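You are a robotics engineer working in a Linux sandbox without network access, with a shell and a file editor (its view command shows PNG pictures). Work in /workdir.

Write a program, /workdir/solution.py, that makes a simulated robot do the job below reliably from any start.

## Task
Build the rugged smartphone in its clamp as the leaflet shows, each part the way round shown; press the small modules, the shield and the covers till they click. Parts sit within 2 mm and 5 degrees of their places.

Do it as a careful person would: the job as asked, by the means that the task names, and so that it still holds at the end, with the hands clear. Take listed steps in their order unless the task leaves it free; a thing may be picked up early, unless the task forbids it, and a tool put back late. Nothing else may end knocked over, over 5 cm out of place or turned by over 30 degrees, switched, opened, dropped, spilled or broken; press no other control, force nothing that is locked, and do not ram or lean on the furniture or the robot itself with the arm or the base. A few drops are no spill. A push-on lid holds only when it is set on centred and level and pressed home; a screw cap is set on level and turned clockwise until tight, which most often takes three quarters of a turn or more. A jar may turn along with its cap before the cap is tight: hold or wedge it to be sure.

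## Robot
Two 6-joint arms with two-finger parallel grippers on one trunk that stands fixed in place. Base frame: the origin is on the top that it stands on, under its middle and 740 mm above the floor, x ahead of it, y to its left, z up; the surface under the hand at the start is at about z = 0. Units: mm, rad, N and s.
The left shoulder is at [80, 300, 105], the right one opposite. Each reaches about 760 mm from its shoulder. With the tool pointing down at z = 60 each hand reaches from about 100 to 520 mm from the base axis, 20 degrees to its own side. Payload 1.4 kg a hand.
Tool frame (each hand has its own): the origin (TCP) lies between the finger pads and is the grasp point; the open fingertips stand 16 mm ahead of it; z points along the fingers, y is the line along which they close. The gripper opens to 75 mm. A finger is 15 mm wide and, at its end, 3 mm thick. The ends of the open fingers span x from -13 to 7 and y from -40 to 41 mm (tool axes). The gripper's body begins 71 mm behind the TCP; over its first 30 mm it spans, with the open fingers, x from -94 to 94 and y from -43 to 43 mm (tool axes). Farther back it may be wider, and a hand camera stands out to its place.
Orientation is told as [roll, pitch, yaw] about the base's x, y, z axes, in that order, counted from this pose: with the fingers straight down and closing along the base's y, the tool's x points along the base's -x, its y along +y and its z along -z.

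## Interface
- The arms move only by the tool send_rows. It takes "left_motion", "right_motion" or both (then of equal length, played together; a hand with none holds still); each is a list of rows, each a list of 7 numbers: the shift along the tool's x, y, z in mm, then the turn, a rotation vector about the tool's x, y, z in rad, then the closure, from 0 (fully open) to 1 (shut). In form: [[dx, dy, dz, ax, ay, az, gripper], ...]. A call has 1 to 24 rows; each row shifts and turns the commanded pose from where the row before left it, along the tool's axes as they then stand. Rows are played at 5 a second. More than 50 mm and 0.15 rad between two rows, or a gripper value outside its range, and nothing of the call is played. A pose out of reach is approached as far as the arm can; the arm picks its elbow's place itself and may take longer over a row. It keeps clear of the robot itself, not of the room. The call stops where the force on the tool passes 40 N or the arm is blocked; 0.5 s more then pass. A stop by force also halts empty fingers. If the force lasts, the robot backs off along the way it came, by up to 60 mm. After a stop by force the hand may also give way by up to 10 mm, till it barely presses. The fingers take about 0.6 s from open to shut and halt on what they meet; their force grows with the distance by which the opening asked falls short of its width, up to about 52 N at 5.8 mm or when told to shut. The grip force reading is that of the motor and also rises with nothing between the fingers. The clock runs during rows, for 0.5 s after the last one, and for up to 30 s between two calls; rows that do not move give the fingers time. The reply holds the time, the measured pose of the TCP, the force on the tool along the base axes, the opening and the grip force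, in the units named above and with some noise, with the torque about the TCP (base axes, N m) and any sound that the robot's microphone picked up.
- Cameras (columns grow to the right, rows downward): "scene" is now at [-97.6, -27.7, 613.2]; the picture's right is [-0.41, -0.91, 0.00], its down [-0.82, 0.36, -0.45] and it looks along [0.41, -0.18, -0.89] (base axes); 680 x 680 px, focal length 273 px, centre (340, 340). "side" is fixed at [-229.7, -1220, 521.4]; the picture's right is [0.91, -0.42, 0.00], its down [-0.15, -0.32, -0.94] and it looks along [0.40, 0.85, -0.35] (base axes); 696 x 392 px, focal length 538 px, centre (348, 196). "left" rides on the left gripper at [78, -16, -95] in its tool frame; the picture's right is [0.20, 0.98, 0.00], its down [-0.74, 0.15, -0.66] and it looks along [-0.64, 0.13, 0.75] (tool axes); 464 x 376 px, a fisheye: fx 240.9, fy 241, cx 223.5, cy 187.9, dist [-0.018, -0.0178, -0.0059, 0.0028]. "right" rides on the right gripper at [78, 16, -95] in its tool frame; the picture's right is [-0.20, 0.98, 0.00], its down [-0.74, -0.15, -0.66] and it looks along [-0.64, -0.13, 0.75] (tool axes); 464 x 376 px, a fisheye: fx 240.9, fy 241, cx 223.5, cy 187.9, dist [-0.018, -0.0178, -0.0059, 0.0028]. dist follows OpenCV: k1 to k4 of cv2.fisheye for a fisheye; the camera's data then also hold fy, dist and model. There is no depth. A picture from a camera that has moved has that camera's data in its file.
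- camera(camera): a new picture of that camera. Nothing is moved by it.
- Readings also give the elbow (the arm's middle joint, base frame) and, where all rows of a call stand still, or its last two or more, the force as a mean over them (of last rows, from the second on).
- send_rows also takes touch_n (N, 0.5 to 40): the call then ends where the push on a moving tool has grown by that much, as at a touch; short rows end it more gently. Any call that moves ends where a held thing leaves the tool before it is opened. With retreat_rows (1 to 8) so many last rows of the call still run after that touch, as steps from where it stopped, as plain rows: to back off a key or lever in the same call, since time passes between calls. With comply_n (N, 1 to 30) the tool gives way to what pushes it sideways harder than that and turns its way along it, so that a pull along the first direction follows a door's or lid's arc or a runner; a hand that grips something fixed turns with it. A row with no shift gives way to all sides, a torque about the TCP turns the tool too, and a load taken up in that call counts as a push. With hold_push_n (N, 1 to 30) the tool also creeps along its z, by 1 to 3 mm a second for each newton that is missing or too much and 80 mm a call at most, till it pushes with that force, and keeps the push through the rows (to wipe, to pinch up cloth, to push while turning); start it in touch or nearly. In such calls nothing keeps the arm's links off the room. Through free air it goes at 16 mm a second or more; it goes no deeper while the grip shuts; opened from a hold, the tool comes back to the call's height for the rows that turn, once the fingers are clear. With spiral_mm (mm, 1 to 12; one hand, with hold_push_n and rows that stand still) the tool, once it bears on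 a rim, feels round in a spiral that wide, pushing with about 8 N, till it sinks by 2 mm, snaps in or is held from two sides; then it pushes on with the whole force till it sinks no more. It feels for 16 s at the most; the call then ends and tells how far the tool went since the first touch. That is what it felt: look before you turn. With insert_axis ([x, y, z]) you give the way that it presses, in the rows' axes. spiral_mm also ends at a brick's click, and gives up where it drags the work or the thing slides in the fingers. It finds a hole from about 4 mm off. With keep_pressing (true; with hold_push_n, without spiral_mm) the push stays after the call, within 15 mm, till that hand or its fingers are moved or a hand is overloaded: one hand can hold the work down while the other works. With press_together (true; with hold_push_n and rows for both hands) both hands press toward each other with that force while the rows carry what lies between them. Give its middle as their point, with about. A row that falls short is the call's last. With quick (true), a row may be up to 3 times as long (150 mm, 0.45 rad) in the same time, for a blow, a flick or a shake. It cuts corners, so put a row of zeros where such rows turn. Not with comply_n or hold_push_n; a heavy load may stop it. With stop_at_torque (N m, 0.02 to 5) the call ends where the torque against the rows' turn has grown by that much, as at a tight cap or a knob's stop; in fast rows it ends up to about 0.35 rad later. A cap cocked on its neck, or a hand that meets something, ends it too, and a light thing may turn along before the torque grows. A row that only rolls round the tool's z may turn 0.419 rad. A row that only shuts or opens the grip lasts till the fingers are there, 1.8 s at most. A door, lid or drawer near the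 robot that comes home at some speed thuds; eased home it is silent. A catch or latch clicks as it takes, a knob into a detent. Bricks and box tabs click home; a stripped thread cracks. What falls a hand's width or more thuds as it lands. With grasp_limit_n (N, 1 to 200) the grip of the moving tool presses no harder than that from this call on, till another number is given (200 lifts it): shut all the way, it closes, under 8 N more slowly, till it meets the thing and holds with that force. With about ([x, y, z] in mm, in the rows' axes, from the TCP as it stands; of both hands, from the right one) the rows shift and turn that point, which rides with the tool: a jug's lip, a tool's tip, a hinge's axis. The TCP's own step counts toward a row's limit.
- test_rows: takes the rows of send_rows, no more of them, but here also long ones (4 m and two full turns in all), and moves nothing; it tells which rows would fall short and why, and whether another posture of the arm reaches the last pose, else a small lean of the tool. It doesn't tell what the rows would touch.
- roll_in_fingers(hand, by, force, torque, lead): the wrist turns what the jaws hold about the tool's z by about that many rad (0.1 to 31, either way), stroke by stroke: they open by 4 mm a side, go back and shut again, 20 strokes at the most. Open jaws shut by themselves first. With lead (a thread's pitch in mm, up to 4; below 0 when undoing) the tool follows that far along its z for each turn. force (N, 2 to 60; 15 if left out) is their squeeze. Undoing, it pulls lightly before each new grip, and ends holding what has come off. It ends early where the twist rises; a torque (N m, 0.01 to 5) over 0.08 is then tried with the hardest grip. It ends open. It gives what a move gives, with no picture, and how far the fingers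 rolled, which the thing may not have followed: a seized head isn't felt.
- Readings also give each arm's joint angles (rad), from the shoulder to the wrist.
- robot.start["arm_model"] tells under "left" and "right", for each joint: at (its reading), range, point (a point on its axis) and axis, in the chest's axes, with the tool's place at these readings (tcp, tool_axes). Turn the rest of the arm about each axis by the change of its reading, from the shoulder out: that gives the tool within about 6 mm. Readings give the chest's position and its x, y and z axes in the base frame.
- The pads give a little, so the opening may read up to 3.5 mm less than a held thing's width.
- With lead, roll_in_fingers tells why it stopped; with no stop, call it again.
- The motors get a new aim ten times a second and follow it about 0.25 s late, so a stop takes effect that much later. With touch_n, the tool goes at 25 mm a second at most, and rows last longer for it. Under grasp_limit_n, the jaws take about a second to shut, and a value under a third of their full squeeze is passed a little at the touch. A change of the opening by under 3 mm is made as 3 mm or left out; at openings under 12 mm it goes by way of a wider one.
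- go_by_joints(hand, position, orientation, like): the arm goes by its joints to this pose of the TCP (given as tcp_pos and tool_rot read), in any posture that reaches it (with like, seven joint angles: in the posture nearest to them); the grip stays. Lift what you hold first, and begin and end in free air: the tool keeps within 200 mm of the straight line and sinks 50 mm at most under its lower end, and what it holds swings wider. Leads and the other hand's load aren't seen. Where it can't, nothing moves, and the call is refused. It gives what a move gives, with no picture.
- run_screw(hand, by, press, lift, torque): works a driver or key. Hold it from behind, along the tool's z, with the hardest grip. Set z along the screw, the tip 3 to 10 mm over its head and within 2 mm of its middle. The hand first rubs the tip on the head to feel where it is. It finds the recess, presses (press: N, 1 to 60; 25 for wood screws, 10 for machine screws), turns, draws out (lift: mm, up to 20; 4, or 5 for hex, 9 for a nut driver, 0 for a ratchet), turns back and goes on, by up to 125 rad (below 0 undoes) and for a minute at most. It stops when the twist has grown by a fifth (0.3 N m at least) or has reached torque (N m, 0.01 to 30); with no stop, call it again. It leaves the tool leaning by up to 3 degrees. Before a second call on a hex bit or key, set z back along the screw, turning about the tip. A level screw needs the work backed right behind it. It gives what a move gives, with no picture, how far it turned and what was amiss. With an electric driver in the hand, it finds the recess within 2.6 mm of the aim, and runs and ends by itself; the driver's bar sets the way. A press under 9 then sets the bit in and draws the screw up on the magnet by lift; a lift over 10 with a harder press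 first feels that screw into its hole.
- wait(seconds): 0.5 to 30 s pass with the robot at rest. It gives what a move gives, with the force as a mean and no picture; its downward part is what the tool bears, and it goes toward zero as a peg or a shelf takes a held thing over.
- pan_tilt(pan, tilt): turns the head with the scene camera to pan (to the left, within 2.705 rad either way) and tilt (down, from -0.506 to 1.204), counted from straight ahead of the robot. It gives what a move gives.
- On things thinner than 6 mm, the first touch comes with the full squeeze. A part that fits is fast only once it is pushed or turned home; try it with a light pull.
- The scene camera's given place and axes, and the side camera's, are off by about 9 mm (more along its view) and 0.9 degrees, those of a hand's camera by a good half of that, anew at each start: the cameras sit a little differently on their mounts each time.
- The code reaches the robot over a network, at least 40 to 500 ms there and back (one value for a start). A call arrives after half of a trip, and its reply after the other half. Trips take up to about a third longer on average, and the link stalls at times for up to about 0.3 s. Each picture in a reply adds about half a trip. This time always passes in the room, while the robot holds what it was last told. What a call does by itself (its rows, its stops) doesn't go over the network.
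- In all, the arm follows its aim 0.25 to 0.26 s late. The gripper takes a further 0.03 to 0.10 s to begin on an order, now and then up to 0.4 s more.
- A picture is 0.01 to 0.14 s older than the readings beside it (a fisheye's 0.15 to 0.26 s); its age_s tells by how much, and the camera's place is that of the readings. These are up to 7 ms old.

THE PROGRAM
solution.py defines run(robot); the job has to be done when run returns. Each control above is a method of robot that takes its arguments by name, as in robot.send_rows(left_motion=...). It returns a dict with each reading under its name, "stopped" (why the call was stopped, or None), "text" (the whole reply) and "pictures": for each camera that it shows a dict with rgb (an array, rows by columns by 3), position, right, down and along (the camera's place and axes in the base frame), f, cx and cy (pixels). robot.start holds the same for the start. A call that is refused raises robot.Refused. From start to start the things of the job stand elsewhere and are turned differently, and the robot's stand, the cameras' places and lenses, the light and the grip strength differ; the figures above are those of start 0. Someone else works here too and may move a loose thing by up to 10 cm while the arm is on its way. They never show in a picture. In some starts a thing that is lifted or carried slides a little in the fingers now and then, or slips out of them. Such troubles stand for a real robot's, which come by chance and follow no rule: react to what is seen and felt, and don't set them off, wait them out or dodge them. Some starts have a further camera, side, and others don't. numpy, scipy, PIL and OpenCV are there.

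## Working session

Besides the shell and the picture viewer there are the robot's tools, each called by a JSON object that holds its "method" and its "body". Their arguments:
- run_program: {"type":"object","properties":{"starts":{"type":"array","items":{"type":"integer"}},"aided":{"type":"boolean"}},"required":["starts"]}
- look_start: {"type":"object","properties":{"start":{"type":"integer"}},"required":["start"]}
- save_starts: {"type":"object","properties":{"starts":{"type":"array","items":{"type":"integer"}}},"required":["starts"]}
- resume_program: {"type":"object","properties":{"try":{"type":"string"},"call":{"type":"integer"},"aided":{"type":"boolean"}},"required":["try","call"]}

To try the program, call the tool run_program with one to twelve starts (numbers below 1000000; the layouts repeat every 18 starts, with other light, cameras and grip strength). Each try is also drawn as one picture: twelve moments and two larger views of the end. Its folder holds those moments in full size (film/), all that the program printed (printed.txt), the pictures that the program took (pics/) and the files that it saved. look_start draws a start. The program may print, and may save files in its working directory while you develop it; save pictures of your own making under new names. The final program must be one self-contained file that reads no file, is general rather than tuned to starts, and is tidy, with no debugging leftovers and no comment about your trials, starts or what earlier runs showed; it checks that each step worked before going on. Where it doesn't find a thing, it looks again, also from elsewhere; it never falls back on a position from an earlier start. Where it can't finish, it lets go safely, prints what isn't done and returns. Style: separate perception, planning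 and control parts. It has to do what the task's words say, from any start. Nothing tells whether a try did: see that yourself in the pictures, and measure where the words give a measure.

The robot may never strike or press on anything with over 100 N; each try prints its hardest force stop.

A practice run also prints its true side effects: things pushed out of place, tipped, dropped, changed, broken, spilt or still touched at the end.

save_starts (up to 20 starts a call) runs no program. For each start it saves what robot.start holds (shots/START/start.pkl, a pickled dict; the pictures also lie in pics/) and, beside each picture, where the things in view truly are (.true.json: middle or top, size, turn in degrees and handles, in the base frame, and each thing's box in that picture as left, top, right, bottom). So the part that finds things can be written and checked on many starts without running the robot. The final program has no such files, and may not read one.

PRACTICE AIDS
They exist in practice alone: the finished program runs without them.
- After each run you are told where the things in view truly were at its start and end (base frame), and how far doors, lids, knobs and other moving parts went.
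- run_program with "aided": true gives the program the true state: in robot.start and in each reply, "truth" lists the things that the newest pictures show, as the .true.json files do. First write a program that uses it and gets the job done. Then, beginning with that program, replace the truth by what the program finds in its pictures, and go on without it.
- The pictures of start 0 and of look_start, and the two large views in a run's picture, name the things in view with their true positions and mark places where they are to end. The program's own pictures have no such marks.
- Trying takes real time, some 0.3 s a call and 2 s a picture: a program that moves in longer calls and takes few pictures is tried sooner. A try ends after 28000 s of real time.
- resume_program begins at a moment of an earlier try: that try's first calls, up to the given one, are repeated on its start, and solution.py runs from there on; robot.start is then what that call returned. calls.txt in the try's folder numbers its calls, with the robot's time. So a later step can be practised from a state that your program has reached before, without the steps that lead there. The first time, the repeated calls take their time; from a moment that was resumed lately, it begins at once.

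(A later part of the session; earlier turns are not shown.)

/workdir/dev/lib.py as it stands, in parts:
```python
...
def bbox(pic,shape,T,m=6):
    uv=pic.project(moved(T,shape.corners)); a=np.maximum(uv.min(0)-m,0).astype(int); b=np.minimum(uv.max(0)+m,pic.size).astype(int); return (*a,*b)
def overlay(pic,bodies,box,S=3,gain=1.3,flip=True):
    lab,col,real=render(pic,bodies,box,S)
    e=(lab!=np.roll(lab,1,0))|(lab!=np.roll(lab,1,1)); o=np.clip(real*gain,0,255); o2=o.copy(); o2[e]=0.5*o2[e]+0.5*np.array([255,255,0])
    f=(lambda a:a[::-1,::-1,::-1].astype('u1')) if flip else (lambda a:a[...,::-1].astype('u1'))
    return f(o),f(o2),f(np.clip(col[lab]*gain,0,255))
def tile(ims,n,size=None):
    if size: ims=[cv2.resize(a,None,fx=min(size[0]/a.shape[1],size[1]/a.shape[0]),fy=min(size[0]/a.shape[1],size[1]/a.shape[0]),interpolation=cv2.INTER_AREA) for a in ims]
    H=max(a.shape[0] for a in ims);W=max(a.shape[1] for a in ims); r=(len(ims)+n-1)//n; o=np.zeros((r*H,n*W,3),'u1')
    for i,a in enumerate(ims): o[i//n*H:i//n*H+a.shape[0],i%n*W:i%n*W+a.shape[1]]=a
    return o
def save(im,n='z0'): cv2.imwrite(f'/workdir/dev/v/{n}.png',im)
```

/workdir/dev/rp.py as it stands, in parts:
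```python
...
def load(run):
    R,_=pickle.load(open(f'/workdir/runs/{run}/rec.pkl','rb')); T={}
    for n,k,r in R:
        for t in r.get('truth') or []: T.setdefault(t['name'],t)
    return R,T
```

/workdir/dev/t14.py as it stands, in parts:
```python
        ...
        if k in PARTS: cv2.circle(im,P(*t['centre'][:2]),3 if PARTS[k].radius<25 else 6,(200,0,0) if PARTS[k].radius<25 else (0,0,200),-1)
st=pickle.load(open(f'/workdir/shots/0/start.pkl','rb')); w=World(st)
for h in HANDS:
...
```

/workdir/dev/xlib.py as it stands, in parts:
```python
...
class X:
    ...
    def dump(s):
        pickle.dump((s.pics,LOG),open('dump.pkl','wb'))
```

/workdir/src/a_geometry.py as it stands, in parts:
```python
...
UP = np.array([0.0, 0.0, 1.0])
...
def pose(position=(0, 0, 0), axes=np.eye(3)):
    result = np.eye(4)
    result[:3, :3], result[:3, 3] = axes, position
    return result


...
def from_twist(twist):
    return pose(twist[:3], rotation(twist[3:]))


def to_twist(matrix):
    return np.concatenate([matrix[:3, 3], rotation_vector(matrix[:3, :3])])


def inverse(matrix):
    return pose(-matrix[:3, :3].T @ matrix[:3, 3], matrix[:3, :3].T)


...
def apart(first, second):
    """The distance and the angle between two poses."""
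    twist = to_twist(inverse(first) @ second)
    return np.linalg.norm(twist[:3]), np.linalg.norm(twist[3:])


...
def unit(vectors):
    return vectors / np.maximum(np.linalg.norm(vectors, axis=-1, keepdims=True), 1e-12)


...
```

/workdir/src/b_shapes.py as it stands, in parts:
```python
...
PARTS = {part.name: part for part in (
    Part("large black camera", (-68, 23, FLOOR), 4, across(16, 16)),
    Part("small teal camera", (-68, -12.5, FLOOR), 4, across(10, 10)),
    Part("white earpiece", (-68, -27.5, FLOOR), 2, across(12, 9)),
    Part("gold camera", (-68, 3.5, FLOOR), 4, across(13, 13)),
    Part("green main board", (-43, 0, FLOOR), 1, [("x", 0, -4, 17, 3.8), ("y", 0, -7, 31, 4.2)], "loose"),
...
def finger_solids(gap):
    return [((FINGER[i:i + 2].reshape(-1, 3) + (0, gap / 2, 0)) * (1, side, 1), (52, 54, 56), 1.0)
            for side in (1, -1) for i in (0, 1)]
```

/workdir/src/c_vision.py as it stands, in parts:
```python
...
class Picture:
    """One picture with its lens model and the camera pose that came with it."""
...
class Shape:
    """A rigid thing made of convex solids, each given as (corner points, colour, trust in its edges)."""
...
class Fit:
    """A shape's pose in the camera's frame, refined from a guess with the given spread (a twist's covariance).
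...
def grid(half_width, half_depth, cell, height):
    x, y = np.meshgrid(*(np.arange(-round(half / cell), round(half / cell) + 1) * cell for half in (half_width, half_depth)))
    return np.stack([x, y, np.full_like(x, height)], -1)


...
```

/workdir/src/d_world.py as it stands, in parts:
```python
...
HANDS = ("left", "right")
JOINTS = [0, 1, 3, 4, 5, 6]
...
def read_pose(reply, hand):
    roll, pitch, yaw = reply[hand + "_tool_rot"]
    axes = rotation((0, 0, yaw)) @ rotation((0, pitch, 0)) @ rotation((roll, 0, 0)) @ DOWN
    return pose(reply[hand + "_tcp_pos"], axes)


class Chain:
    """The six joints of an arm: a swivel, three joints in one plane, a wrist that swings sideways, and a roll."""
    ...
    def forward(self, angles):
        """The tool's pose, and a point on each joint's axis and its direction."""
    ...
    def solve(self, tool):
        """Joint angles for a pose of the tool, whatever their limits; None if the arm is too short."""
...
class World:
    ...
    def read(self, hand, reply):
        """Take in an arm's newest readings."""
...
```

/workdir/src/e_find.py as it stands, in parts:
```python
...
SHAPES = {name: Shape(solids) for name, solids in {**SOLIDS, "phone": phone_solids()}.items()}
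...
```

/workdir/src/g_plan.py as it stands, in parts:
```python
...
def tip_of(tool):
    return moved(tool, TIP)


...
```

View /workdir/dev/v/z0.png

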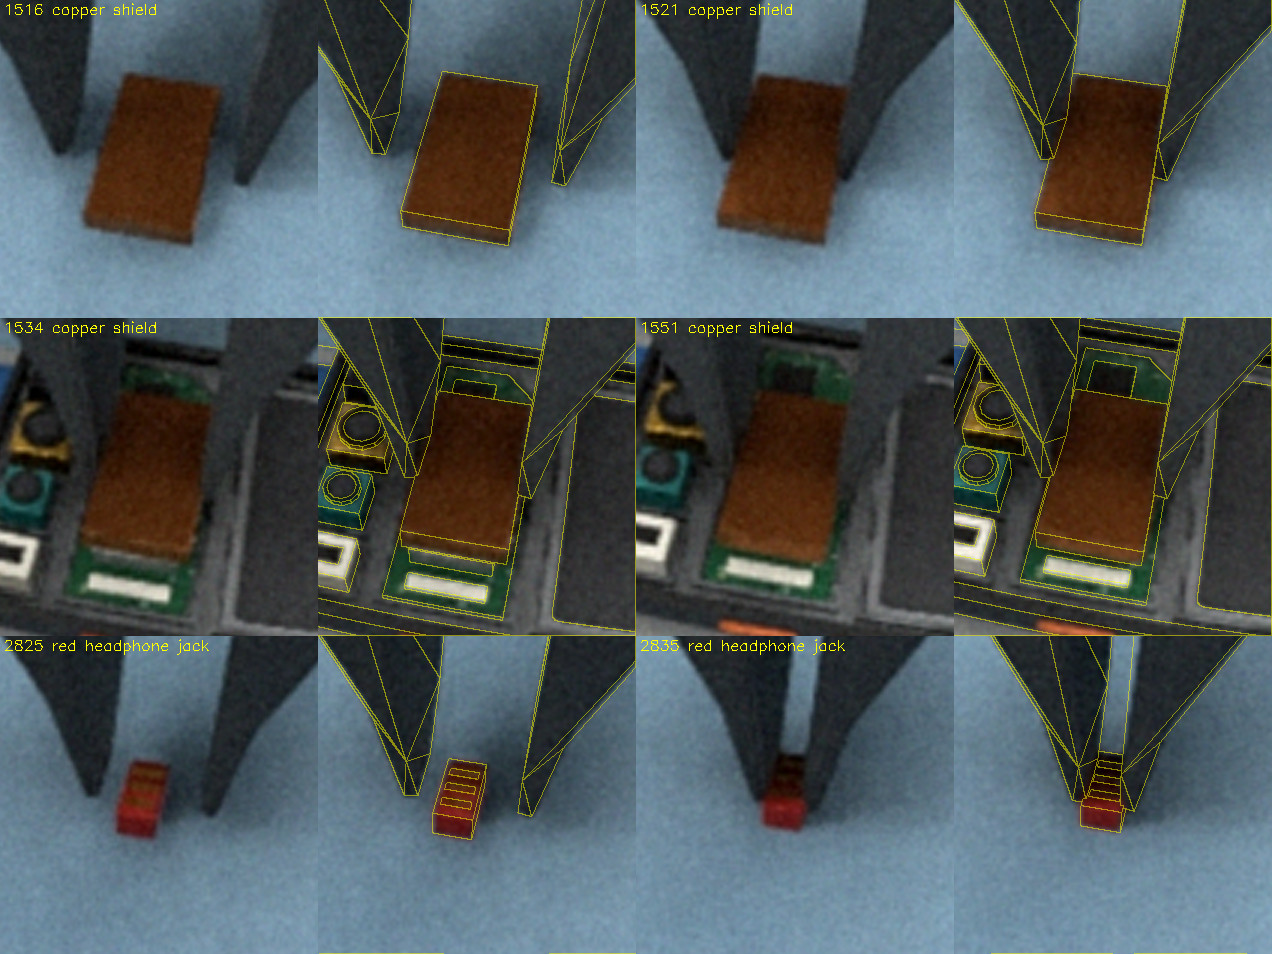

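```bash
cd /workdir && cat > dev/jx.py <<'E'
# joint-space table of commanded and measured angles
exec(open('/workdir/dev/lib.py').read())
def table(run):
    R,_=pickle.load(open(f'/workdir/runs/{run}/rec.pkl','rb')); st=R[0][2]; out={h:[] for h in HANDS}; ch={h:Chain(st,h) for h in HANDS}
    C={h:read_pose(st,h) for h in HANDS}; ok={h:True for h in HANDS}
    for i,(n,k,r) in enumerate(R):
        if n!='send_rows': continue
        for h in HANDS:
            if h+'_motion' not in k: continue
            rows=np.array(k[h+'_motion']); M=read_pose(r,h)
            for row in rows: C[h]=C[h]@from_twist(row[:6])
            special='hold_push_n' in k or 'touch_n' in k
            if r['stopped']: C[h]=M; ok[h]='now the measured' in r['stopped']
            elif special: ok[h]=False
            qc,qm=ch[h].solve(C[h]),ch[h].solve(M)
            if qc is None or qm is None: continue
            out[h].append(dict(i=i,n=len(rows),qc=qc,qm=qm,raw=np.array(r[h+'_joint angles'])[JOINTS],ok=ok[h] and not r['stopped'],F=np.array(r[h+'_contact_force']),T=np.array(r[h+'_torque']),z=M[2,3],C=C[h],M=M,t=r['t'],gap=r[h+'_finger_gap']))
    return ch,out
if __name__=='__main__':
    pickle.dump({run:table(run)[1] for run in sys.argv[1:]},open('/workdir/dev/jx.pkl','wb'))
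E
OMP_NUM_THREADS=1 python dev/jx.py 015_start0 015_start3 && python - <<'E'
import pickle,numpy as np
np.set_printoptions(precision=1,suppress=True,linewidth=200)
D=pickle.load(open('/workdir/dev/jx.pkl','rb'))
L=D['015_start0']['right']
a=[k for k,d in enumerate(L) if d['i']>=200][0]
print('mrad: d command | d measured | command-measured | F')
for p,d in zip(L[a:a+50],L[a+1:a+51]):
    f=lambda v:' '.join('%6.1f'%x for x in v*1000)
    print('%4d n%-2d'%(d['i'],d['n']),f(d['qc']-p['qc']),'|',f(d['qm']-p['qm']),'|',f(d['qc']-d['qm']),'|',d['F'],d['ok'])
E
```

```text
mrad: d command | d measured | command-measured | F
 201 n1    -0.6  -17.5   -2.5   -2.7    0.9   -7.6 |   -2.2  -18.4   -1.3   -5.0    2.3   -9.0 |    2.6   -9.5  -12.4   10.6   -1.6   -1.7 | [-2.3 -2.1 -1.3] True
 203 n1     1.6   14.4    7.6  -12.3    0.2    2.9 |    2.5    8.0    3.6   -7.6    1.9    0.4 |    1.7   -3.2   -8.3    5.8   -3.2    0.7 | [-2.6 -0.8  0.9] True
 204 n1     0.7    5.4    3.5   -3.7   -1.6    1.8 |    0.9    1.2    1.8   -5.8   -0.3    0.9 |    1.6    1.0   -6.6    7.9   -4.5    1.6 | [0.5 1.4 1. ] True
 205 n1     0.4    3.6    1.7    0.7   -1.2    0.9 |    2.4    4.2    5.8    0.8   -2.4    3.4 |   -0.4    0.3  -10.8    7.9   -3.3   -0.8 | [-2.3 -4.2  0.3] True
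 206 n1    -1.0    1.0   -2.1    0.4   -1.0   -0.9 |   -3.5    1.1    0.2   -1.3    0.0    0.5 |    2.1    0.2  -13.0    9.6   -4.4   -2.2 | [-2.  -1.6 -0.9] True
 207 n1    -0.8    0.3   -2.1    1.0   -1.1   -1.3 |   -0.7    2.5   -3.9    1.4   -0.0   -0.7 |    2.0   -2.0  -11.3    9.2   -5.4   -2.7 | [-0.7 -0.6 -2.1] True
 209 n1     0.6    5.1   17.9  -23.6   -1.4   -1.2 |    1.6    4.1   -0.5   -5.6   -0.9   -0.3 |    1.0   -1.0    7.2   -8.9   -5.9   -3.6 | [1.7 0.4 3.5] True
 210 n1     0.0   -5.3    7.3   -2.1    0.0    0.0 |   -2.9   -6.1    7.0   -5.5   -2.6   -1.8 |    3.9   -0.1    7.5   -5.4   -3.2   -1.8 | [-1.9 -0.6  0.9] True
 211 n1     0.1   -2.9    8.1   -5.3    0.0    0.1 |    1.0   -1.3    2.2   -2.5    1.3    1.0 |    3.1   -1.7   13.5   -8.1   -4.5   -2.6 | [1.9 2.7 3.7] True
 212 n1    -0.1   -4.1    5.7   -1.6   -0.0   -0.1 |    0.2   -7.1    9.1   -9.0   -0.7    0.3 |    2.7    1.3   10.0   -0.7   -3.8   -3.0 | [1.4 1.1 3.6] True
 213 n1    -0.1   -3.6    5.0   -1.4   -0.0   -0.1 |    0.5   -4.3    5.6   -5.7    0.9   -0.5 |    2.1    2.0    9.4    3.6   -4.7   -2.7 | [1.  1.7 3.3] True
 214 n1    -0.2   -3.4    4.6   -1.3   -0.0   -0.2 |    1.2   -1.3    1.2   -1.3   -0.1    0.2 |    0.7   -0.1   12.8    3.7   -4.6   -3.1 | [4.1 3.5 4. ] True
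 215 n1    -0.3   -3.5    4.8   -1.3   -0.0   -0.3 |   -2.1   -5.5    7.9   -8.0   -0.6   -0.0 |    2.4    2.0    9.8   10.3   -4.0   -3.4 | [1.4 2.1 4.2] True
 216 n1    -0.0   -3.1    4.2   -1.1   -0.0   -0.0 |   -0.8   -0.5    0.7   -0.1   -0.0   -0.8 |    3.2   -0.7   13.3    9.3   -4.0   -2.6 | [1.4 1.  4.3] True
 217 n1     0.1   -2.5    3.5   -0.9    0.0    0.1 |    0.1   -4.3    5.3   -5.3    0.9   -0.9 |    3.1    1.2   11.5   13.7   -4.9   -1.6 | [0.3 0.9 3.3] True
 218 n1    -3.1   -1.2  -11.5  -13.7    4.9    1.6 |   -0.2    0.2   -0.2   -1.5    1.2   -0.2 |    0.2   -0.2    0.2    1.6   -1.2    0.2 | [-2.  -1.   1.7] True
 220 n1     0.4  -10.4  -28.7   37.7    0.2   -1.2 |   -2.0    0.6  -19.9   35.1   -1.2   -1.0 |    2.6  -11.2   -8.6    4.1    0.1    0.1 | [-5.  -3.5 -2.2] True
 221 n1     4.7   23.2  -42.8   41.3    3.9    2.0 |    3.0   17.3  -39.9   34.3    3.4    0.9 |    4.3   -5.4  -11.4   11.1    0.6    1.2 | [-1.1 -1.1  0.1] True
 222 n1     2.7    5.0   -2.4    5.7    0.6    0.5 |    2.1   -1.9    1.5    3.9   -0.3    2.1 |    4.8    1.5  -15.3   12.9    1.5   -0.4 | [-0.2 -0.3  1.1] True
 224 n1     1.5   19.1    7.5  -15.0   -3.2   -1.5 |    2.2   26.7   -0.4   -5.6    0.1   -0.1 |    4.1   -6.1   -7.3    3.5   -1.7   -1.9 | [-1.9 -2.6 -1.3] True
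 226 n1    -2.9   -6.9    9.6  -11.5   -7.7   -3.0 |   -1.4   -6.5    8.6  -13.1   -2.6   -3.1 |    2.6   -6.5   -6.3    5.0   -6.8   -1.7 | [4.6 3.6 1. ] True
 227 n1    -2.1   -0.7    0.8    1.1   -4.5   -0.4 |   -2.6    0.1    2.4    1.6   -4.5   -0.6 |    3.1   -7.2   -7.9    4.5   -6.8   -1.6 | [-1.3 -1.1 -0.9] True
 228 n1    -1.3   -0.7   -0.7   -0.1   -0.9    0.1 |    1.1   -0.4   -2.2    0.8    2.6    1.1 |    0.7   -7.5   -6.4    3.7  -10.3   -2.5 | [-1.2 -1.1 -0.5] True
 229 n1    -1.4    6.1   16.0  -22.8   -2.1    0.1 |   -1.7    1.0    4.0   -9.1   -6.9   -1.5 |    1.0   -2.4    5.6  -10.1   -5.6   -0.8 | [1.8 1.2 1.4] True
 230 n1    -2.7   -1.9    6.8   -4.8   -0.0   -2.7 |   -3.0   -3.8   13.6  -11.7   -2.3   -0.9 |    1.3   -0.5   -1.2   -3.1   -3.2   -2.6 | [1.4 1.9 2.5] True
 231 n1    -1.1    1.1   -1.5    0.5   -0.0   -1.1 |    0.6    0.3   -0.4    0.7    0.8    0.5 |   -0.3    0.3   -2.3   -3.4   -4.0   -4.2 | [-1.6 -0.1  1.9] True
 232 n1    -1.3    2.2    1.0   -3.2   -0.0   -1.3 |   -0.5   -0.0    0.5   -1.0   -0.8   -1.4 |   -1.1    2.5   -1.8   -5.6   -3.3   -4.1 | [0.5 0.6 2.9] True
 233 n1    -1.0    1.1   -1.5    0.5   -0.0   -1.0 |   -1.2   -0.0   -0.3    0.5    0.0   -1.2 |   -1.0    3.7   -3.0   -5.5   -3.3   -3.9 | [-1.3 -0.8  2. ] True
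 234 n1     0.1    2.0    1.3   -3.3    0.0    0.1 |    0.0    0.1    0.3   -0.4    0.0    0.0 |   -0.9    5.6   -1.9   -8.5   -3.3   -3.9 | [-2.2 -1.   2. ] True
 235 n1     0.1    2.1    1.1   -3.3    0.0    0.1 |    0.2    0.4   -0.1   -0.3   -0.0    0.2 |   -1.1    7.4   -0.7  -11.5   -3.3   -4.0 | [-1.2 -0.5  3. ] True
 236 n1     0.0    0.8   -1.1    0.3    0.0    0.0 |   -0.2    0.3   -0.4    0.1    0.0   -0.2 |   -0.8    7.9   -1.4  -11.3   -3.3   -3.8 | [-1.8 -0.7  3.2] True
 237 n1     0.1    0.5   -0.7    0.2    0.0    0.1 |    0.0    0.0    0.0    0.0    0.0    0.0 |   -0.8    8.4   -2.2  -11.1   -3.3   -3.7 | [-2.  -0.6  2.7] True
 238 n1     0.8   -8.4    2.2   11.1    3.3    3.7 |    0.9   -0.3    0.1    2.1    0.9    1.8 |   -0.9    0.3   -0.1   -2.1   -0.9   -1.8 | [-5.2 -3.6  1.4] True
 240 n1     0.3  -10.7  -27.8   39.9   -0.1   -0.4 |   -0.9   -1.4  -15.7   25.7   -0.5   -1.1 |    0.3   -9.0  -12.3   12.1   -0.6   -1.1 | [-1.2 -1.1 -1.5] True
 241 n1     4.4   -1.9  -21.8   20.0   11.9    4.6 |    1.2    0.3  -18.8   19.3   12.2    1.0 |    3.5  -11.2  -15.2   12.8   -0.9    2.4 | [-2.8 -1.9 -2.1] True
 242 n1     3.5   -1.4   -2.8    1.5    0.8    3.1 |    2.4   -1.2   -8.3    5.2   -0.5    2.5 |    4.6  -11.5   -9.6    9.1    0.4    3.0 | [-0.3 -1.  -0.7] True
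 243 n1     2.6   -0.4    3.0   -2.1    0.8    0.8 |    3.6    1.4    0.2   -1.6   -0.0    3.6 |    3.6  -13.2   -6.8    8.6    1.2    0.3 | [1.4 0.  1.3] True
 245 n1    -0.4    8.6   18.5  -23.1   -3.9   -1.9 |    0.5   -0.2   22.4  -20.7   -1.3    0.5 |    2.7   -4.4  -10.6    6.2   -1.4   -2.0 | [-3.4 -2.8 -0.8] True
 246 n1    -0.6    7.0   -3.0   -1.8   -3.1   -1.8 |    0.6    6.3   -1.5   -3.6    1.5    0.5 |    1.5   -3.7  -12.2    7.9   -6.1   -4.3 | [-0.5 -1.6 -0.5] True
 248 n1    -3.9   10.6   12.7  -21.6   -8.7   -5.9 |   -3.6    3.1    2.4   -9.7   -5.4   -3.4 |    1.2    3.8   -1.8   -4.0   -9.4   -6.8 | [-1.9 -2.9  1.4] True
 249 n1    -1.8   -2.8    8.0   -5.2    0.0   -1.8 |   -0.6   -1.4    1.6   -1.7    1.3   -0.6 |    0.1    2.4    4.6   -7.5  -10.6   -7.9 | [-2.2 -1.8  2.1] True
 250 n1    -1.4   -2.7    8.0   -5.2    0.0   -1.4 |   -0.3   -2.5    4.4   -4.7   -0.3   -0.3 |   -1.0    2.2    8.3   -8.0  -10.3   -9.0 | [1.6 0.7 6.6] True
 251 n1    -1.0   -3.7    5.2   -1.4    0.0   -1.0 |    0.1   -5.0    6.0   -5.2   -0.5   -1.8 |   -2.2    3.5    7.5   -4.2   -9.8   -8.3 | [0.6 1.7 4.4] True
 252 n1    -0.8   -2.6    3.6   -1.0    0.0   -0.8 |   -1.7   -4.1    5.4   -5.3   -1.9   -1.6 |   -1.3    5.0    5.7    0.1   -8.0   -7.5 | [2.2 2.7 4.4] True
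 253 n1     0.1   -2.3    3.2   -0.9   -0.0    0.1 |    0.4    0.1    0.3   -0.4    0.0    0.4 |   -1.5    2.6    8.6   -0.4   -8.0   -7.8 | [0.3 1.8 3.6] True
 254 n1     0.1   -2.3    3.2   -0.9   -0.0    0.1 |   -0.8   -3.4    4.0   -3.4   -0.3   -0.7 |   -0.7    3.7    7.8    2.0   -7.6   -7.0 | [0.9 2.5 4.5] True
 255 n1     0.3   -1.7    2.3   -0.7   -0.0    0.3 |   -0.6    1.6   -1.4    1.4   -1.3   -0.6 |    0.2    0.5   11.5   -0.1   -6.4   -6.1 | [0.6 1.4 4.3] True
 256 n1     0.3   -2.0    2.8   -0.8   -0.0    0.3 |    0.8   -8.1   11.0   -9.5    1.4    0.8 |   -0.3    6.6    3.3    8.6   -7.8   -6.6 | [1.  1.4 2.7] True
 257 n1     0.3   -6.6   -3.3   -8.6    7.8    6.6 |   -0.1   -0.9    0.6   -2.1    1.9   -0.1 |    0.1    0.9   -0.6    2.1   -1.9    0.1 | [0.2 1.1 1.2] True
 259 n1     0.1  -11.3  -27.8   36.7   -0.4   -2.0 |   -0.8   -1.0  -16.5   30.4   -1.4    1.1 |    1.0   -9.5  -11.9    8.4   -0.9   -3.0 | [-0.9 -1.  -1.4] True
```

```bash
cd /workdir && cat > dev/jx2.py <<'E'
exec(open('/workdir/dev/lib.py').read())
from scipy.optimize import least_squares
D=pickle.load(open('/workdir/dev/jx.pkl','rb')); st=pickle.load(open('/workdir/shots/0/start.pkl','rb'))
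import matplotlib; matplotlib.use('Agg'); import matplotlib.pyplot as plt
fig,ax=plt.subplots(4,6,figsize=(16,9)); r=0
for run in D:
  for h in HANDS:
    L=D[run][h]; S=[(p,d) for p,d in zip(L,L[1:]) if d['ok'] and p['ok'] and d['n']<=2 and d['F'][2]<2.5 and p['F'][2]<2.5 and np.abs(d['qc']-p['qc']).max()>1e-5]
    x=np.array([d['qc']-p['qm'] for p,d in S])*1000; y=np.array([d['qc']-d['qm'] for p,d in S])*1000
    for j in range(6):
        ax[r,j].plot(np.clip(x[:,j],-40,40),y[:,j],'.',ms=2); ax[r,j].set_ylim(-20,20); ax[r,j].grid(); ax[r,j].set_title(f'{run} {h} j{j+1}',fontsize=8)
    r+=1
plt.tight_layout(); plt.savefig('/workdir/dev/v/z0.png',dpi=80)
E
OMP_NUM_THREADS=1 python dev/jx2.py
```

```text
Traceback (most recent call last):
  File "/workdir/dev/jx2.py", line 4, in <module>
    import matplotlib; matplotlib.use('Agg'); import matplotlib.pyplot as plt
    ^^^^^^^^^^^^^^^^^
ModuleNotFoundError: No module named 'matplotlib'
```

```bash
cd /workdir && cat >> dev/lib.py <<'E'
def scatter(x,y,xl,yl,title='',size=(210,190),col=None):
    im=np.full((size[1],size[0],3),255,'u1'); X=lambda v:((np.clip(v,*xl)-xl[0])/(xl[1]-xl[0])*(size[0]-3)+1).astype(int); Y=lambda v:((yl[1]-np.clip(v,*yl))/(yl[1]-yl[0])*(size[1]-3)+1).astype(int)
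    im[:,X(np.array(0.))]=200; im[Y(np.array(0.))]=200; im[[0,-1]]=0; im[:,[0,-1]]=0
    for i,(a,b) in enumerate(zip(X(np.asarray(x)),Y(np.asarray(y)))): im[b:b+2,a:a+2]=(200,60,0) if col is None else col[i]
    cv2.putText(im,title,(3,12),0,0.4,(0,0,0)); return im
E
cat > dev/jx2.py <<'E'
exec(open('/workdir/dev/lib.py').read())
D=pickle.load(open('/workdir/dev/jx.pkl','rb')); ims=[]
for run in D:
  for h in HANDS:
    L=D[run][h]; S=[(p,d) for p,d in zip(L,L[1:]) if d['ok'] and p['ok'] and d['n']<=2 and d['F'][2]<2.5 and p['F'][2]<2.5 and np.abs(d['qc']-p['qc']).max()>1e-5]
    x=np.array([d['qc']-p['qm'] for p,d in S])*1000; y=np.array([d['qc']-d['qm'] for p,d in S])*1000
    ims+=[scatter(x[:,j],y[:,j],(-40,40),(-20,20),f'{run[4:]} {h} j{j+1}') for j in range(6)]
save(tile(ims,6))
E
OMP_NUM_THREADS=1 python dev/jx2.py
```

```text
(no output)
```

View /workdir/dev/v/z0.png

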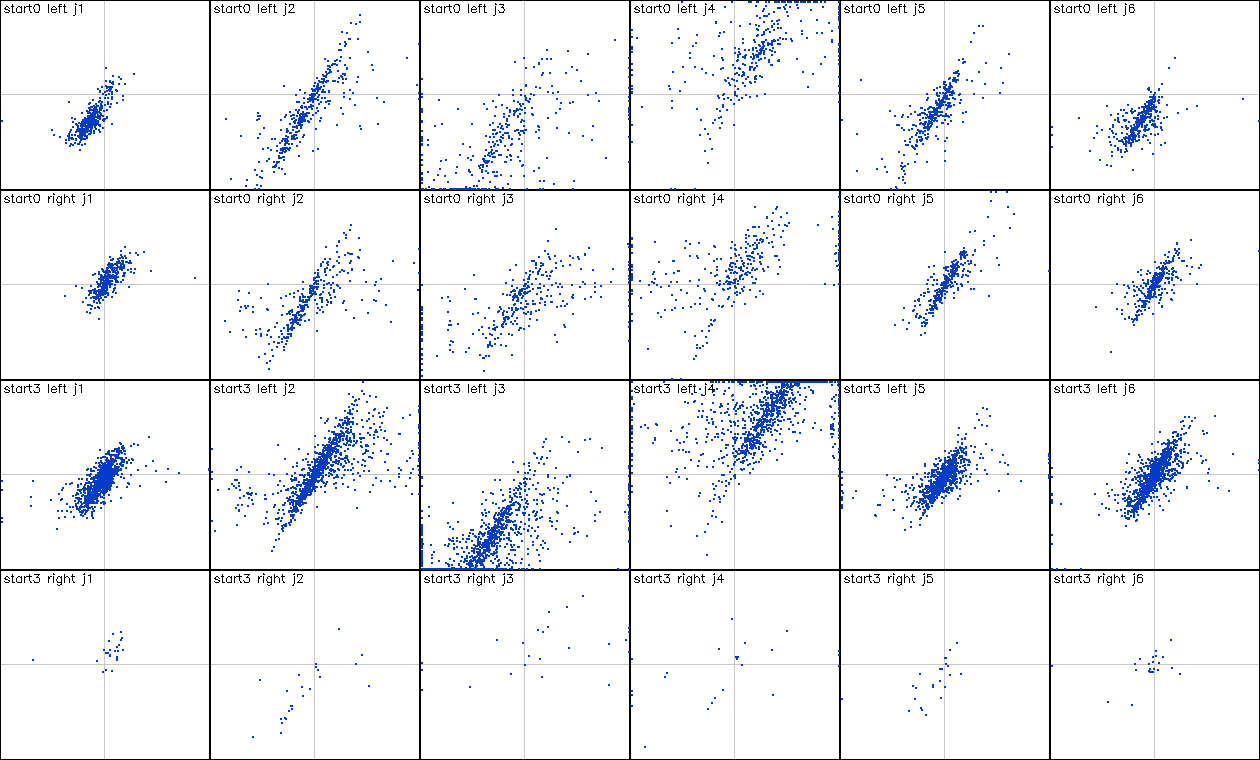

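```bash
cd /workdir && cat > dev/jx3.py <<'E'
exec(open('/workdir/dev/lib.py').read())
D=pickle.load(open('/workdir/dev/jx.pkl','rb')); st=pickle.load(open('/workdir/shots/0/start.pkl','rb'))
for run,h in (('015_start0','right'),('015_start0','left'),('015_start3','left')):
    L=D[run][h]; ch=Chain(st,h); qc=np.array([d['qc'] for d in L]); qm=np.array([d['qm'] for d in L]); dc=np.diff(qc,axis=0); dm=np.diff(qm,axis=0)
    use=np.array([d['ok'] and p['ok'] and d['n']<=2 and d['F'][2]<2.5 and p['F'][2]<2.5 for p,d in zip(L,L[1:])])&(np.abs(dc).max(1)>1e-5)
    def pred(j,delta,soft,k):
        s=0; out=[]
        for i in range(len(dc)):
            c=dc[i,j]; n=np.sign(c)+(s-np.sign(c))*np.exp(-abs(c)/delta) if soft else np.clip(s+c/delta,-1,1); out.append(c-delta*(n-s)*k); 
            s=n
        return np.array(out)
    best=[]
    for j in range(6):
        r=min((np.mean(np.abs(pred(j,d,s,k)-dm[:,j])[use]),d,s,k) for d in (1e-5,.001,.002,.003,.005,.007,.01,.014) for s in (0,1) for k in (0.5,0.75,1)); best.append(r)
        print(run,h,j+1,'naive %.2f model %.2f'%(1000*np.mean(np.abs(dc-dm)[use,j]),1000*r[0]),r[1:])
    P=np.stack([pred(j,*best[j][1:]) for j in range(6)],1)
    def task(dq,i):
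        a=tip_of(ch.forward(qm[i]+dq)[0])-tip_of(ch.forward(qm[i+1])[0]); u=unit((tip_of(L[i]['M'])-ch.points[0])*(1,1,0)); return a@u,a@np.cross(UP,u),a[2]
    dz=np.array([d['C'][2,3]-p['C'][2,3] for p,d in zip(L,L[1:])])
    for name,sel in (('small',use&(np.abs(dz)<1.5)),('down',use&(dz<-4)&(dz>-12))):
        I=np.flatnonzero(sel); A=np.array([task(dc[i],i) for i in I]); B=np.array([task(P[i],i) for i in I]); print('  ',name,len(I),'naive',A.mean(0),A.std(0),'model',B.mean(0),B.std(0))
    # does the residual of one move undo that of the last one?
    e=(dm-P); I=np.flatnonzero(use[1:]&use[:-1]); print('   lag1',[round(np.corrcoef(e[I,j],e[I+1,j])[0,1],2) for j in range(6)]); print(np.corrcoef(e[use].T).round(1))
E
OMP_NUM_THREADS=1 python dev/jx3.py; sed -n 200,204p runs/015_start0/calls.txt
```

```text
015_start0 right 1 naive 1.50 model 1.40 (0.003, 0, 0.5)
015_start0 right 2 naive 2.86 model 2.34 (0.005, 0, 0.75)
015_start0 right 3 naive 3.90 model 3.28 (0.007, 1, 0.5)
015_start0 right 4 naive 3.81 model 3.50 (0.005, 1, 0.5)
015_start0 right 5 naive 2.02 model 1.70 (0.005, 0, 0.75)
015_start0 right 6 naive 2.14 model 1.94 (0.003, 1, 0.75)
   small 174 naive [ 0.11 -0.03  0.24] [0.51 0.42 0.8 ] model [0.06 0.02 0.06] [0.52 0.46 0.74]
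   down 61 naive [-0.17  0.03 -1.19] [0.7  0.61 1.56] model [ 0.24 -0.05  0.02] [0.79 0.59 1.59]
   lag1 [np.float64(-0.47), np.float64(-0.04), np.float64(-0.23), np.float64(-0.15), np.float64(-0.1), np.float64(-0.39)]
[[ 1.  -0.1 -0.1  0.1  0.4  0.5]
 [-0.1  1.  -0.2  0.1 -0.   0. ]
 [-0.1 -0.2  1.  -0.8  0.1 -0.1]
 [ 0.1  0.1 -0.8  1.  -0.2  0.1]
 [ 0.4 -0.   0.1 -0.2  1.   0.2]
 [ 0.5  0.  -0.1  0.1  0.2  1. ]]
015_start0 left 1 naive 1.39 model 1.31 (0.005, 0, 0.5)
015_start0 left 2 naive 3.03 model 2.35 (0.007, 1, 0.75)
015_start0 left 3 naive 5.00 model 4.78 (0.002, 0, 0.75)
015_start0 left 4 naive 4.44 model 4.22 (0.005, 1, 0.5)
015_start0 left 5 naive 2.04 model 1.82 (0.007, 1, 0.5)
015_start0 left 6 naive 2.13 model 1.95 (0.002, 1, 0.75)
   small 248 naive [-0.03 -0.01 -0.1 ] [0.53 0.57 1.11] model [-0.03 -0.02 -0.13] [0.56 0.57 0.96]
   down 38 naive [-0.18 -0.17 -1.01] [0.73 0.83 1.93] model [-0.21 -0.18 -0.34] [0.83 0.78 1.34]
   lag1 [np.float64(-0.41), np.float64(-0.19), np.float64(-0.25), np.float64(-0.21), np.float64(-0.16), np.float64(-0.36)]
[[ 1.   0.1  0.  -0.1  0.4  0.3]
 [ 0.1  1.  -0.5  0.4  0.   0. ]
 [ 0.  -0.5  1.  -0.9 -0.  -0.1]
 [-0.1  0.4 -0.9  1.   0.   0. ]
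 [ 0.4  0.  -0.   0.   1.   0.3]
 [ 0.3  0.  -0.1  0.   0.3  1. ]]
015_start3 left 1 naive 1.58 model 1.48 (0.003, 0, 0.5)
015_start3 left 2 naive 3.06 model 2.51 (0.007, 0, 0.75)
015_start3 left 3 naive 3.73 model 3.24 (0.007, 1, 0.5)
015_start3 left 4 naive 3.41 model 3.23 (0.005, 1, 0.5)
015_start3 left 5 naive 1.81 model 1.64 (0.005, 1, 0.5)
015_start3 left 6 naive 1.95 model 1.77 (0.003, 1, 0.75)
   small 658 naive [ 0.01 -0.01  0.04] [0.65 0.57 0.86] model [-0.02 -0.   -0.09] [0.68 0.56 0.76]
   down 145 naive [-0.39 -0.06 -1.34] [0.86 0.61 1.75] model [ 0.15 -0.01 -0.02] [0.82 0.63 1.56]
   lag1 [np.float64(-0.46), np.float64(-0.23), np.float64(-0.22), np.float64(-0.3), np.float64(-0.26), np.float64(-0.25)]
[[ 1.  -0.1 -0.  -0.   0.5  0.3]
 [-0.1  1.  -0.2  0.2  0.  -0.1]
 [-0.  -0.2  1.  -0.8 -0.   0.1]
 [-0.   0.2 -0.8  1.   0.  -0. ]
 [ 0.5  0.  -0.   0.   1.   0.3]
 [ 0.3 -0.1  0.1 -0.   0.3  1. ]]
200 293.9 s send_rows
201 294.8 s send_rows
202 294.9 s camera
203 296.2 s send_rows
204 297.1 s send_rows
```

```bash
cd /workdir && cat dev/refine.py; grep -n "look.*green main board" runs/015_start0/log.txt | awk '{print $NF}' | tr '\n' ' '
```

```text
# refine.py part [write]: fits the decimal literals of a part's entry in SOLIDS to the recorded views
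exec(open('/workdir/dev/lib.py').read()); exec(open('/workdir/dev/sfit.py').read())
RUNS=os.environ.get('RUNS','010_start1 010_start2 010_start5 010_start9 012_start15 012_start12').split()
def gather(name,N=80):
    C=[]
    for run in RUNS:
        R,V=pickle.load(open(f'/workdir/runs/{run}/rec.pkl','rb'))
        for v in V:
            idx,h,tag,gaps,E=v[:5]
            if name not in E or tag in('pressed','touch','closed'): continue
            T,S=E[name]
            if T[2,3]<=0 or np.linalg.norm(T[:3,3])>200 or np.sqrt(S[0,0])>1: continue
            p=Picture(R[idx][2]['pictures'][h],h)
            if p.inside(p.project(moved(T,SHAPES[name].corners))).mean()<0.8: continue
            B=[(Shape(finger_solids(gaps[h]),True),E[h][0])]+[(SHAPES[n],E[n][0]) for n in E if n in SHAPES and n!=name and np.linalg.norm(E[n][0][:3,3]-T[:3,3])<(200 if n=='phone' else 90)]
            rel=inverse(E['phone'][0]@PARTS[name].place)@T; seated=False
            done=[u[0] for u in V if u[2]=='released' and np.linalg.norm((inverse(u[4]['phone'][0]@PARTS[name].place)@u[4][name][0])[:3,3])<3] if name in V[-1][4] else []
            if done and idx>=done[0]:
                if run=='012_start15' and name in('green main board','copper shield') and idx>240: continue
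                if not PARTS[name].clicks and run=='012_start12' and 'batt' in name: continue
                T=E['phone'][0]@PARTS[name].place@flat_pose(0,0,np.round(yaw_of(rel)/(np.pi/2))*np.pi/2); S=np.diag(np.square([.25,.25,.15,.003,.003,.01])); seated=True
            else:
                e=inverse(T)[:3,3]; S=S+np.diag(np.square([.5,.5,.5,.006,.006,.01])); S[:3,:3]+=np.outer(unit(e),unit(e))*2
            C.append((p,T,S,B,(run,idx,tag,seated)))
        del R
    rng=np.random.default_rng(0); out=[]
    for i in sorted(rng.permutation(len(C)),key=lambda i:not C[i][4][3]):
        p,T,S,B,t=C[i]
        if t[3] and sum(o[5][3] for o in out)>=N*0.5: continue
        f=Fit(p,SHAPES[name],T,S,B,(4,2,1.5),300)
        if f.support>0.5 and f.count>60: out.append((p,f.pose,T,S,B,t,f.support))
        if len(out)>=N: break
    return out
for name in [n for n in PARTS if sys.argv[1]=='all' or sys.argv[1] in n]:
    src=open('/workdir/src/b_shapes.py').read(); a=src.index('    "%s": '%name)+len(name)+8; m=re.compile(r',\n(    "|\})').search(src,a); text=src[a:m.start()]
    nums=list(re.finditer(r'-?\d+\.\d+',text)); P={i:float(x.group()) for i,x in enumerate(nums)}
    def fill(P,f='%r'):
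        c=iter(range(999)); return re.sub(r'-?\d+\.\d+',lambda x:f%float(P[next(c)]),text)
    build=lambda P,arg: eval('('+fill(P)+')')
    G=gather(name); views=[(g[0],i,0,g[4]) for i,g in enumerate(G)]
    code=open('/workdir/dev/sfit.py').read().replace('T0=dict(poses);','T0={i:g[2] for i,g in enumerate(G_)};'); G_=G; exec(code)
    Q,poses=shape_fit(build,P,list(P),views,{i:g[1] for i,g in enumerate(G)},{i:g[3] for i,g in enumerate(G)},[1,.7,.5,.5,.5],limit=300,psig=0.5,verbose=False)
    sh=Shape(build(Q,0)); sup=np.mean([Fit(g[0],sh,poses[i],g[3],g[4],(1.5,),300).support for i,g in enumerate(G)])
    print(name,len(G),sum(g[5][3] for g in G),'seated off',np.mean([to_twist(inverse(E0)@poses[i])[:3] for i,g in enumerate(G) if g[5][3] for E0 in [g[2]]] or [np.zeros(3)],0),'support %.2f -> %.2f'%(np.mean([g[6] for g in G]),sup)); print('    ',' '.join('%.1f>%.1f'%(P[k],Q[k]) for k in P),flush=True)
    if len(sys.argv)>2: open('/workdir/src/b_shapes.py','w').write(src[:a]+fill(Q,'%.1f')+src[m.start():])
#175 #177 #183 #186 #188 #191 #193 #196 #199 #202 #208 #219 #223 #225 #239 #244 #247 #258 #265 #267 #278 #281 #288 #290 #292 #297 #299 #301 #303 #305 #312 #326 #329 
```

```bash
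cd /workdir && cat > dev/t24.py <<'E'
# free fits of a seated part relative to the phone in the same picture
exec(open('/workdir/dev/lib.py').read())
run,name=sys.argv[1:3]; name=[n for n in PARTS if name in n][0]; lo,hi=map(int,sys.argv[3:5])
R,V=pickle.load(open(f'/workdir/runs/{run}/rec.pkl','rb')); ims=[]
for idx,h,tag,gaps,E,Wd in V:
    if not lo<=idx<=hi or name not in E or np.linalg.norm(E[name][0][:3,3])>210: continue
    p=Picture(R[idx][2]['pictures'][h],h); B={n:(Shape(finger_solids(gaps[h]),True) if n in HANDS else SHAPES[n],E[n][0]) for n in E if n in SHAPES or n==h}
    oth=lambda n:[b for k,b in B.items() if k!=n]
    P=Fit(p,SHAPES['phone'],E['phone'][0],[1,1,1,.01,.01,.01],oth('phone'),limit=900)
    T=min((P.pose@pl for pl in PARTS[name].places),key=lambda T:apart(T,E[name][0])[1])
    f=Fit(p,SHAPES[name],T,[1,1,.01,.001,.001,.03],oth(name)); g=Fit(p,SHAPES[name],T,[1,1,1.5,.03,.03,.03],oth(name))
    tw=lambda A,B_:to_twist(inverse(A)@B_)*[1,1,1,57,57,57]
    print(idx,h[0],tag[:8],'ph',tw(E['phone'][0],P.pose),'flat %.2f'%f.support,tw(T,f.pose)[[0,1,5]],'free',tw(T,g.pose))
    if len(ims)<6 and tag==name or len(ims)<2: B[name]=(SHAPES[name],T); B['phone']=(SHAPES['phone'],P.pose); ims+=overlay(p,list(B.values()),bbox(p,SHAPES[name],T,12),4,1.7)[:2]
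save(tile(ims,4))
E
OMP_NUM_THREADS=1 python dev/t24.py 015_start0 board 329 345; OMP_NUM_THREADS=1 python dev/t24.py 015_start0 board 329 329
```

```text
329 r green ma ph [ 0.16 -0.09  0.28 -0.32 -0.06 -0.02] flat 0.71 [ 0.38 -0.33 -0.05] free [ 0.63 -0.4   0.53  0.07  0.41 -0.11]
329 r green ma ph [ 0.16 -0.09  0.28 -0.32 -0.06 -0.02] flat 0.71 [ 0.38 -0.33 -0.05] free [ 0.63 -0.4   0.53  0.07  0.41 -0.11]
```

View /workdir/dev/v/z0.png

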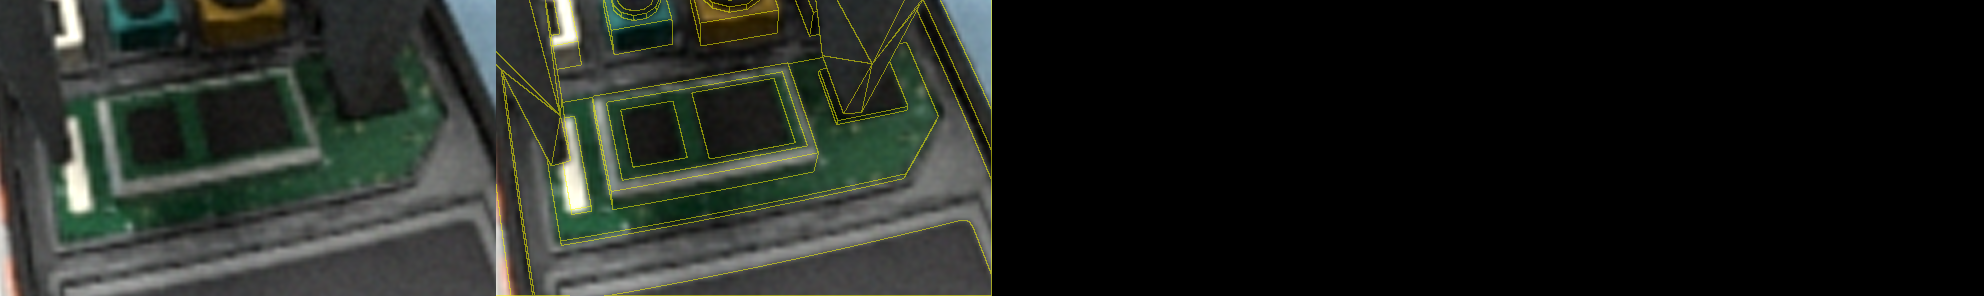

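```bash
cd /workdir && cat > dev/t25.py <<'E'
# raw and modelled crops of a part
exec(open('/workdir/dev/lib.py').read())
run,name=sys.argv[1:3]; name=[n for n in PARTS if name in n][0]; want=list(map(int,sys.argv[3:]))
R,V=pickle.load(open(f'/workdir/runs/{run}/rec.pkl','rb')); ims=[]
for idx,h,tag,gaps,E,Wd in V:
    if idx not in want: continue
    p=Picture(R[idx][2]['pictures'][h],h); B={n:(Shape(finger_solids(gaps[h]),True) if n in HANDS else SHAPES[n],E[n][0]) for n in E if n in SHAPES or n==h}
    o=overlay(p,list(B.values()),bbox(p,SHAPES[name],E[name][0],8),5,1.7); ims+=[o[0],o[1]]
save(tile(ims,4,(400,400)))
E
OMP_NUM_THREADS=1 python dev/t25.py 015_start0 board 175 177 188 290 292 301
```

```text
(no output)
```

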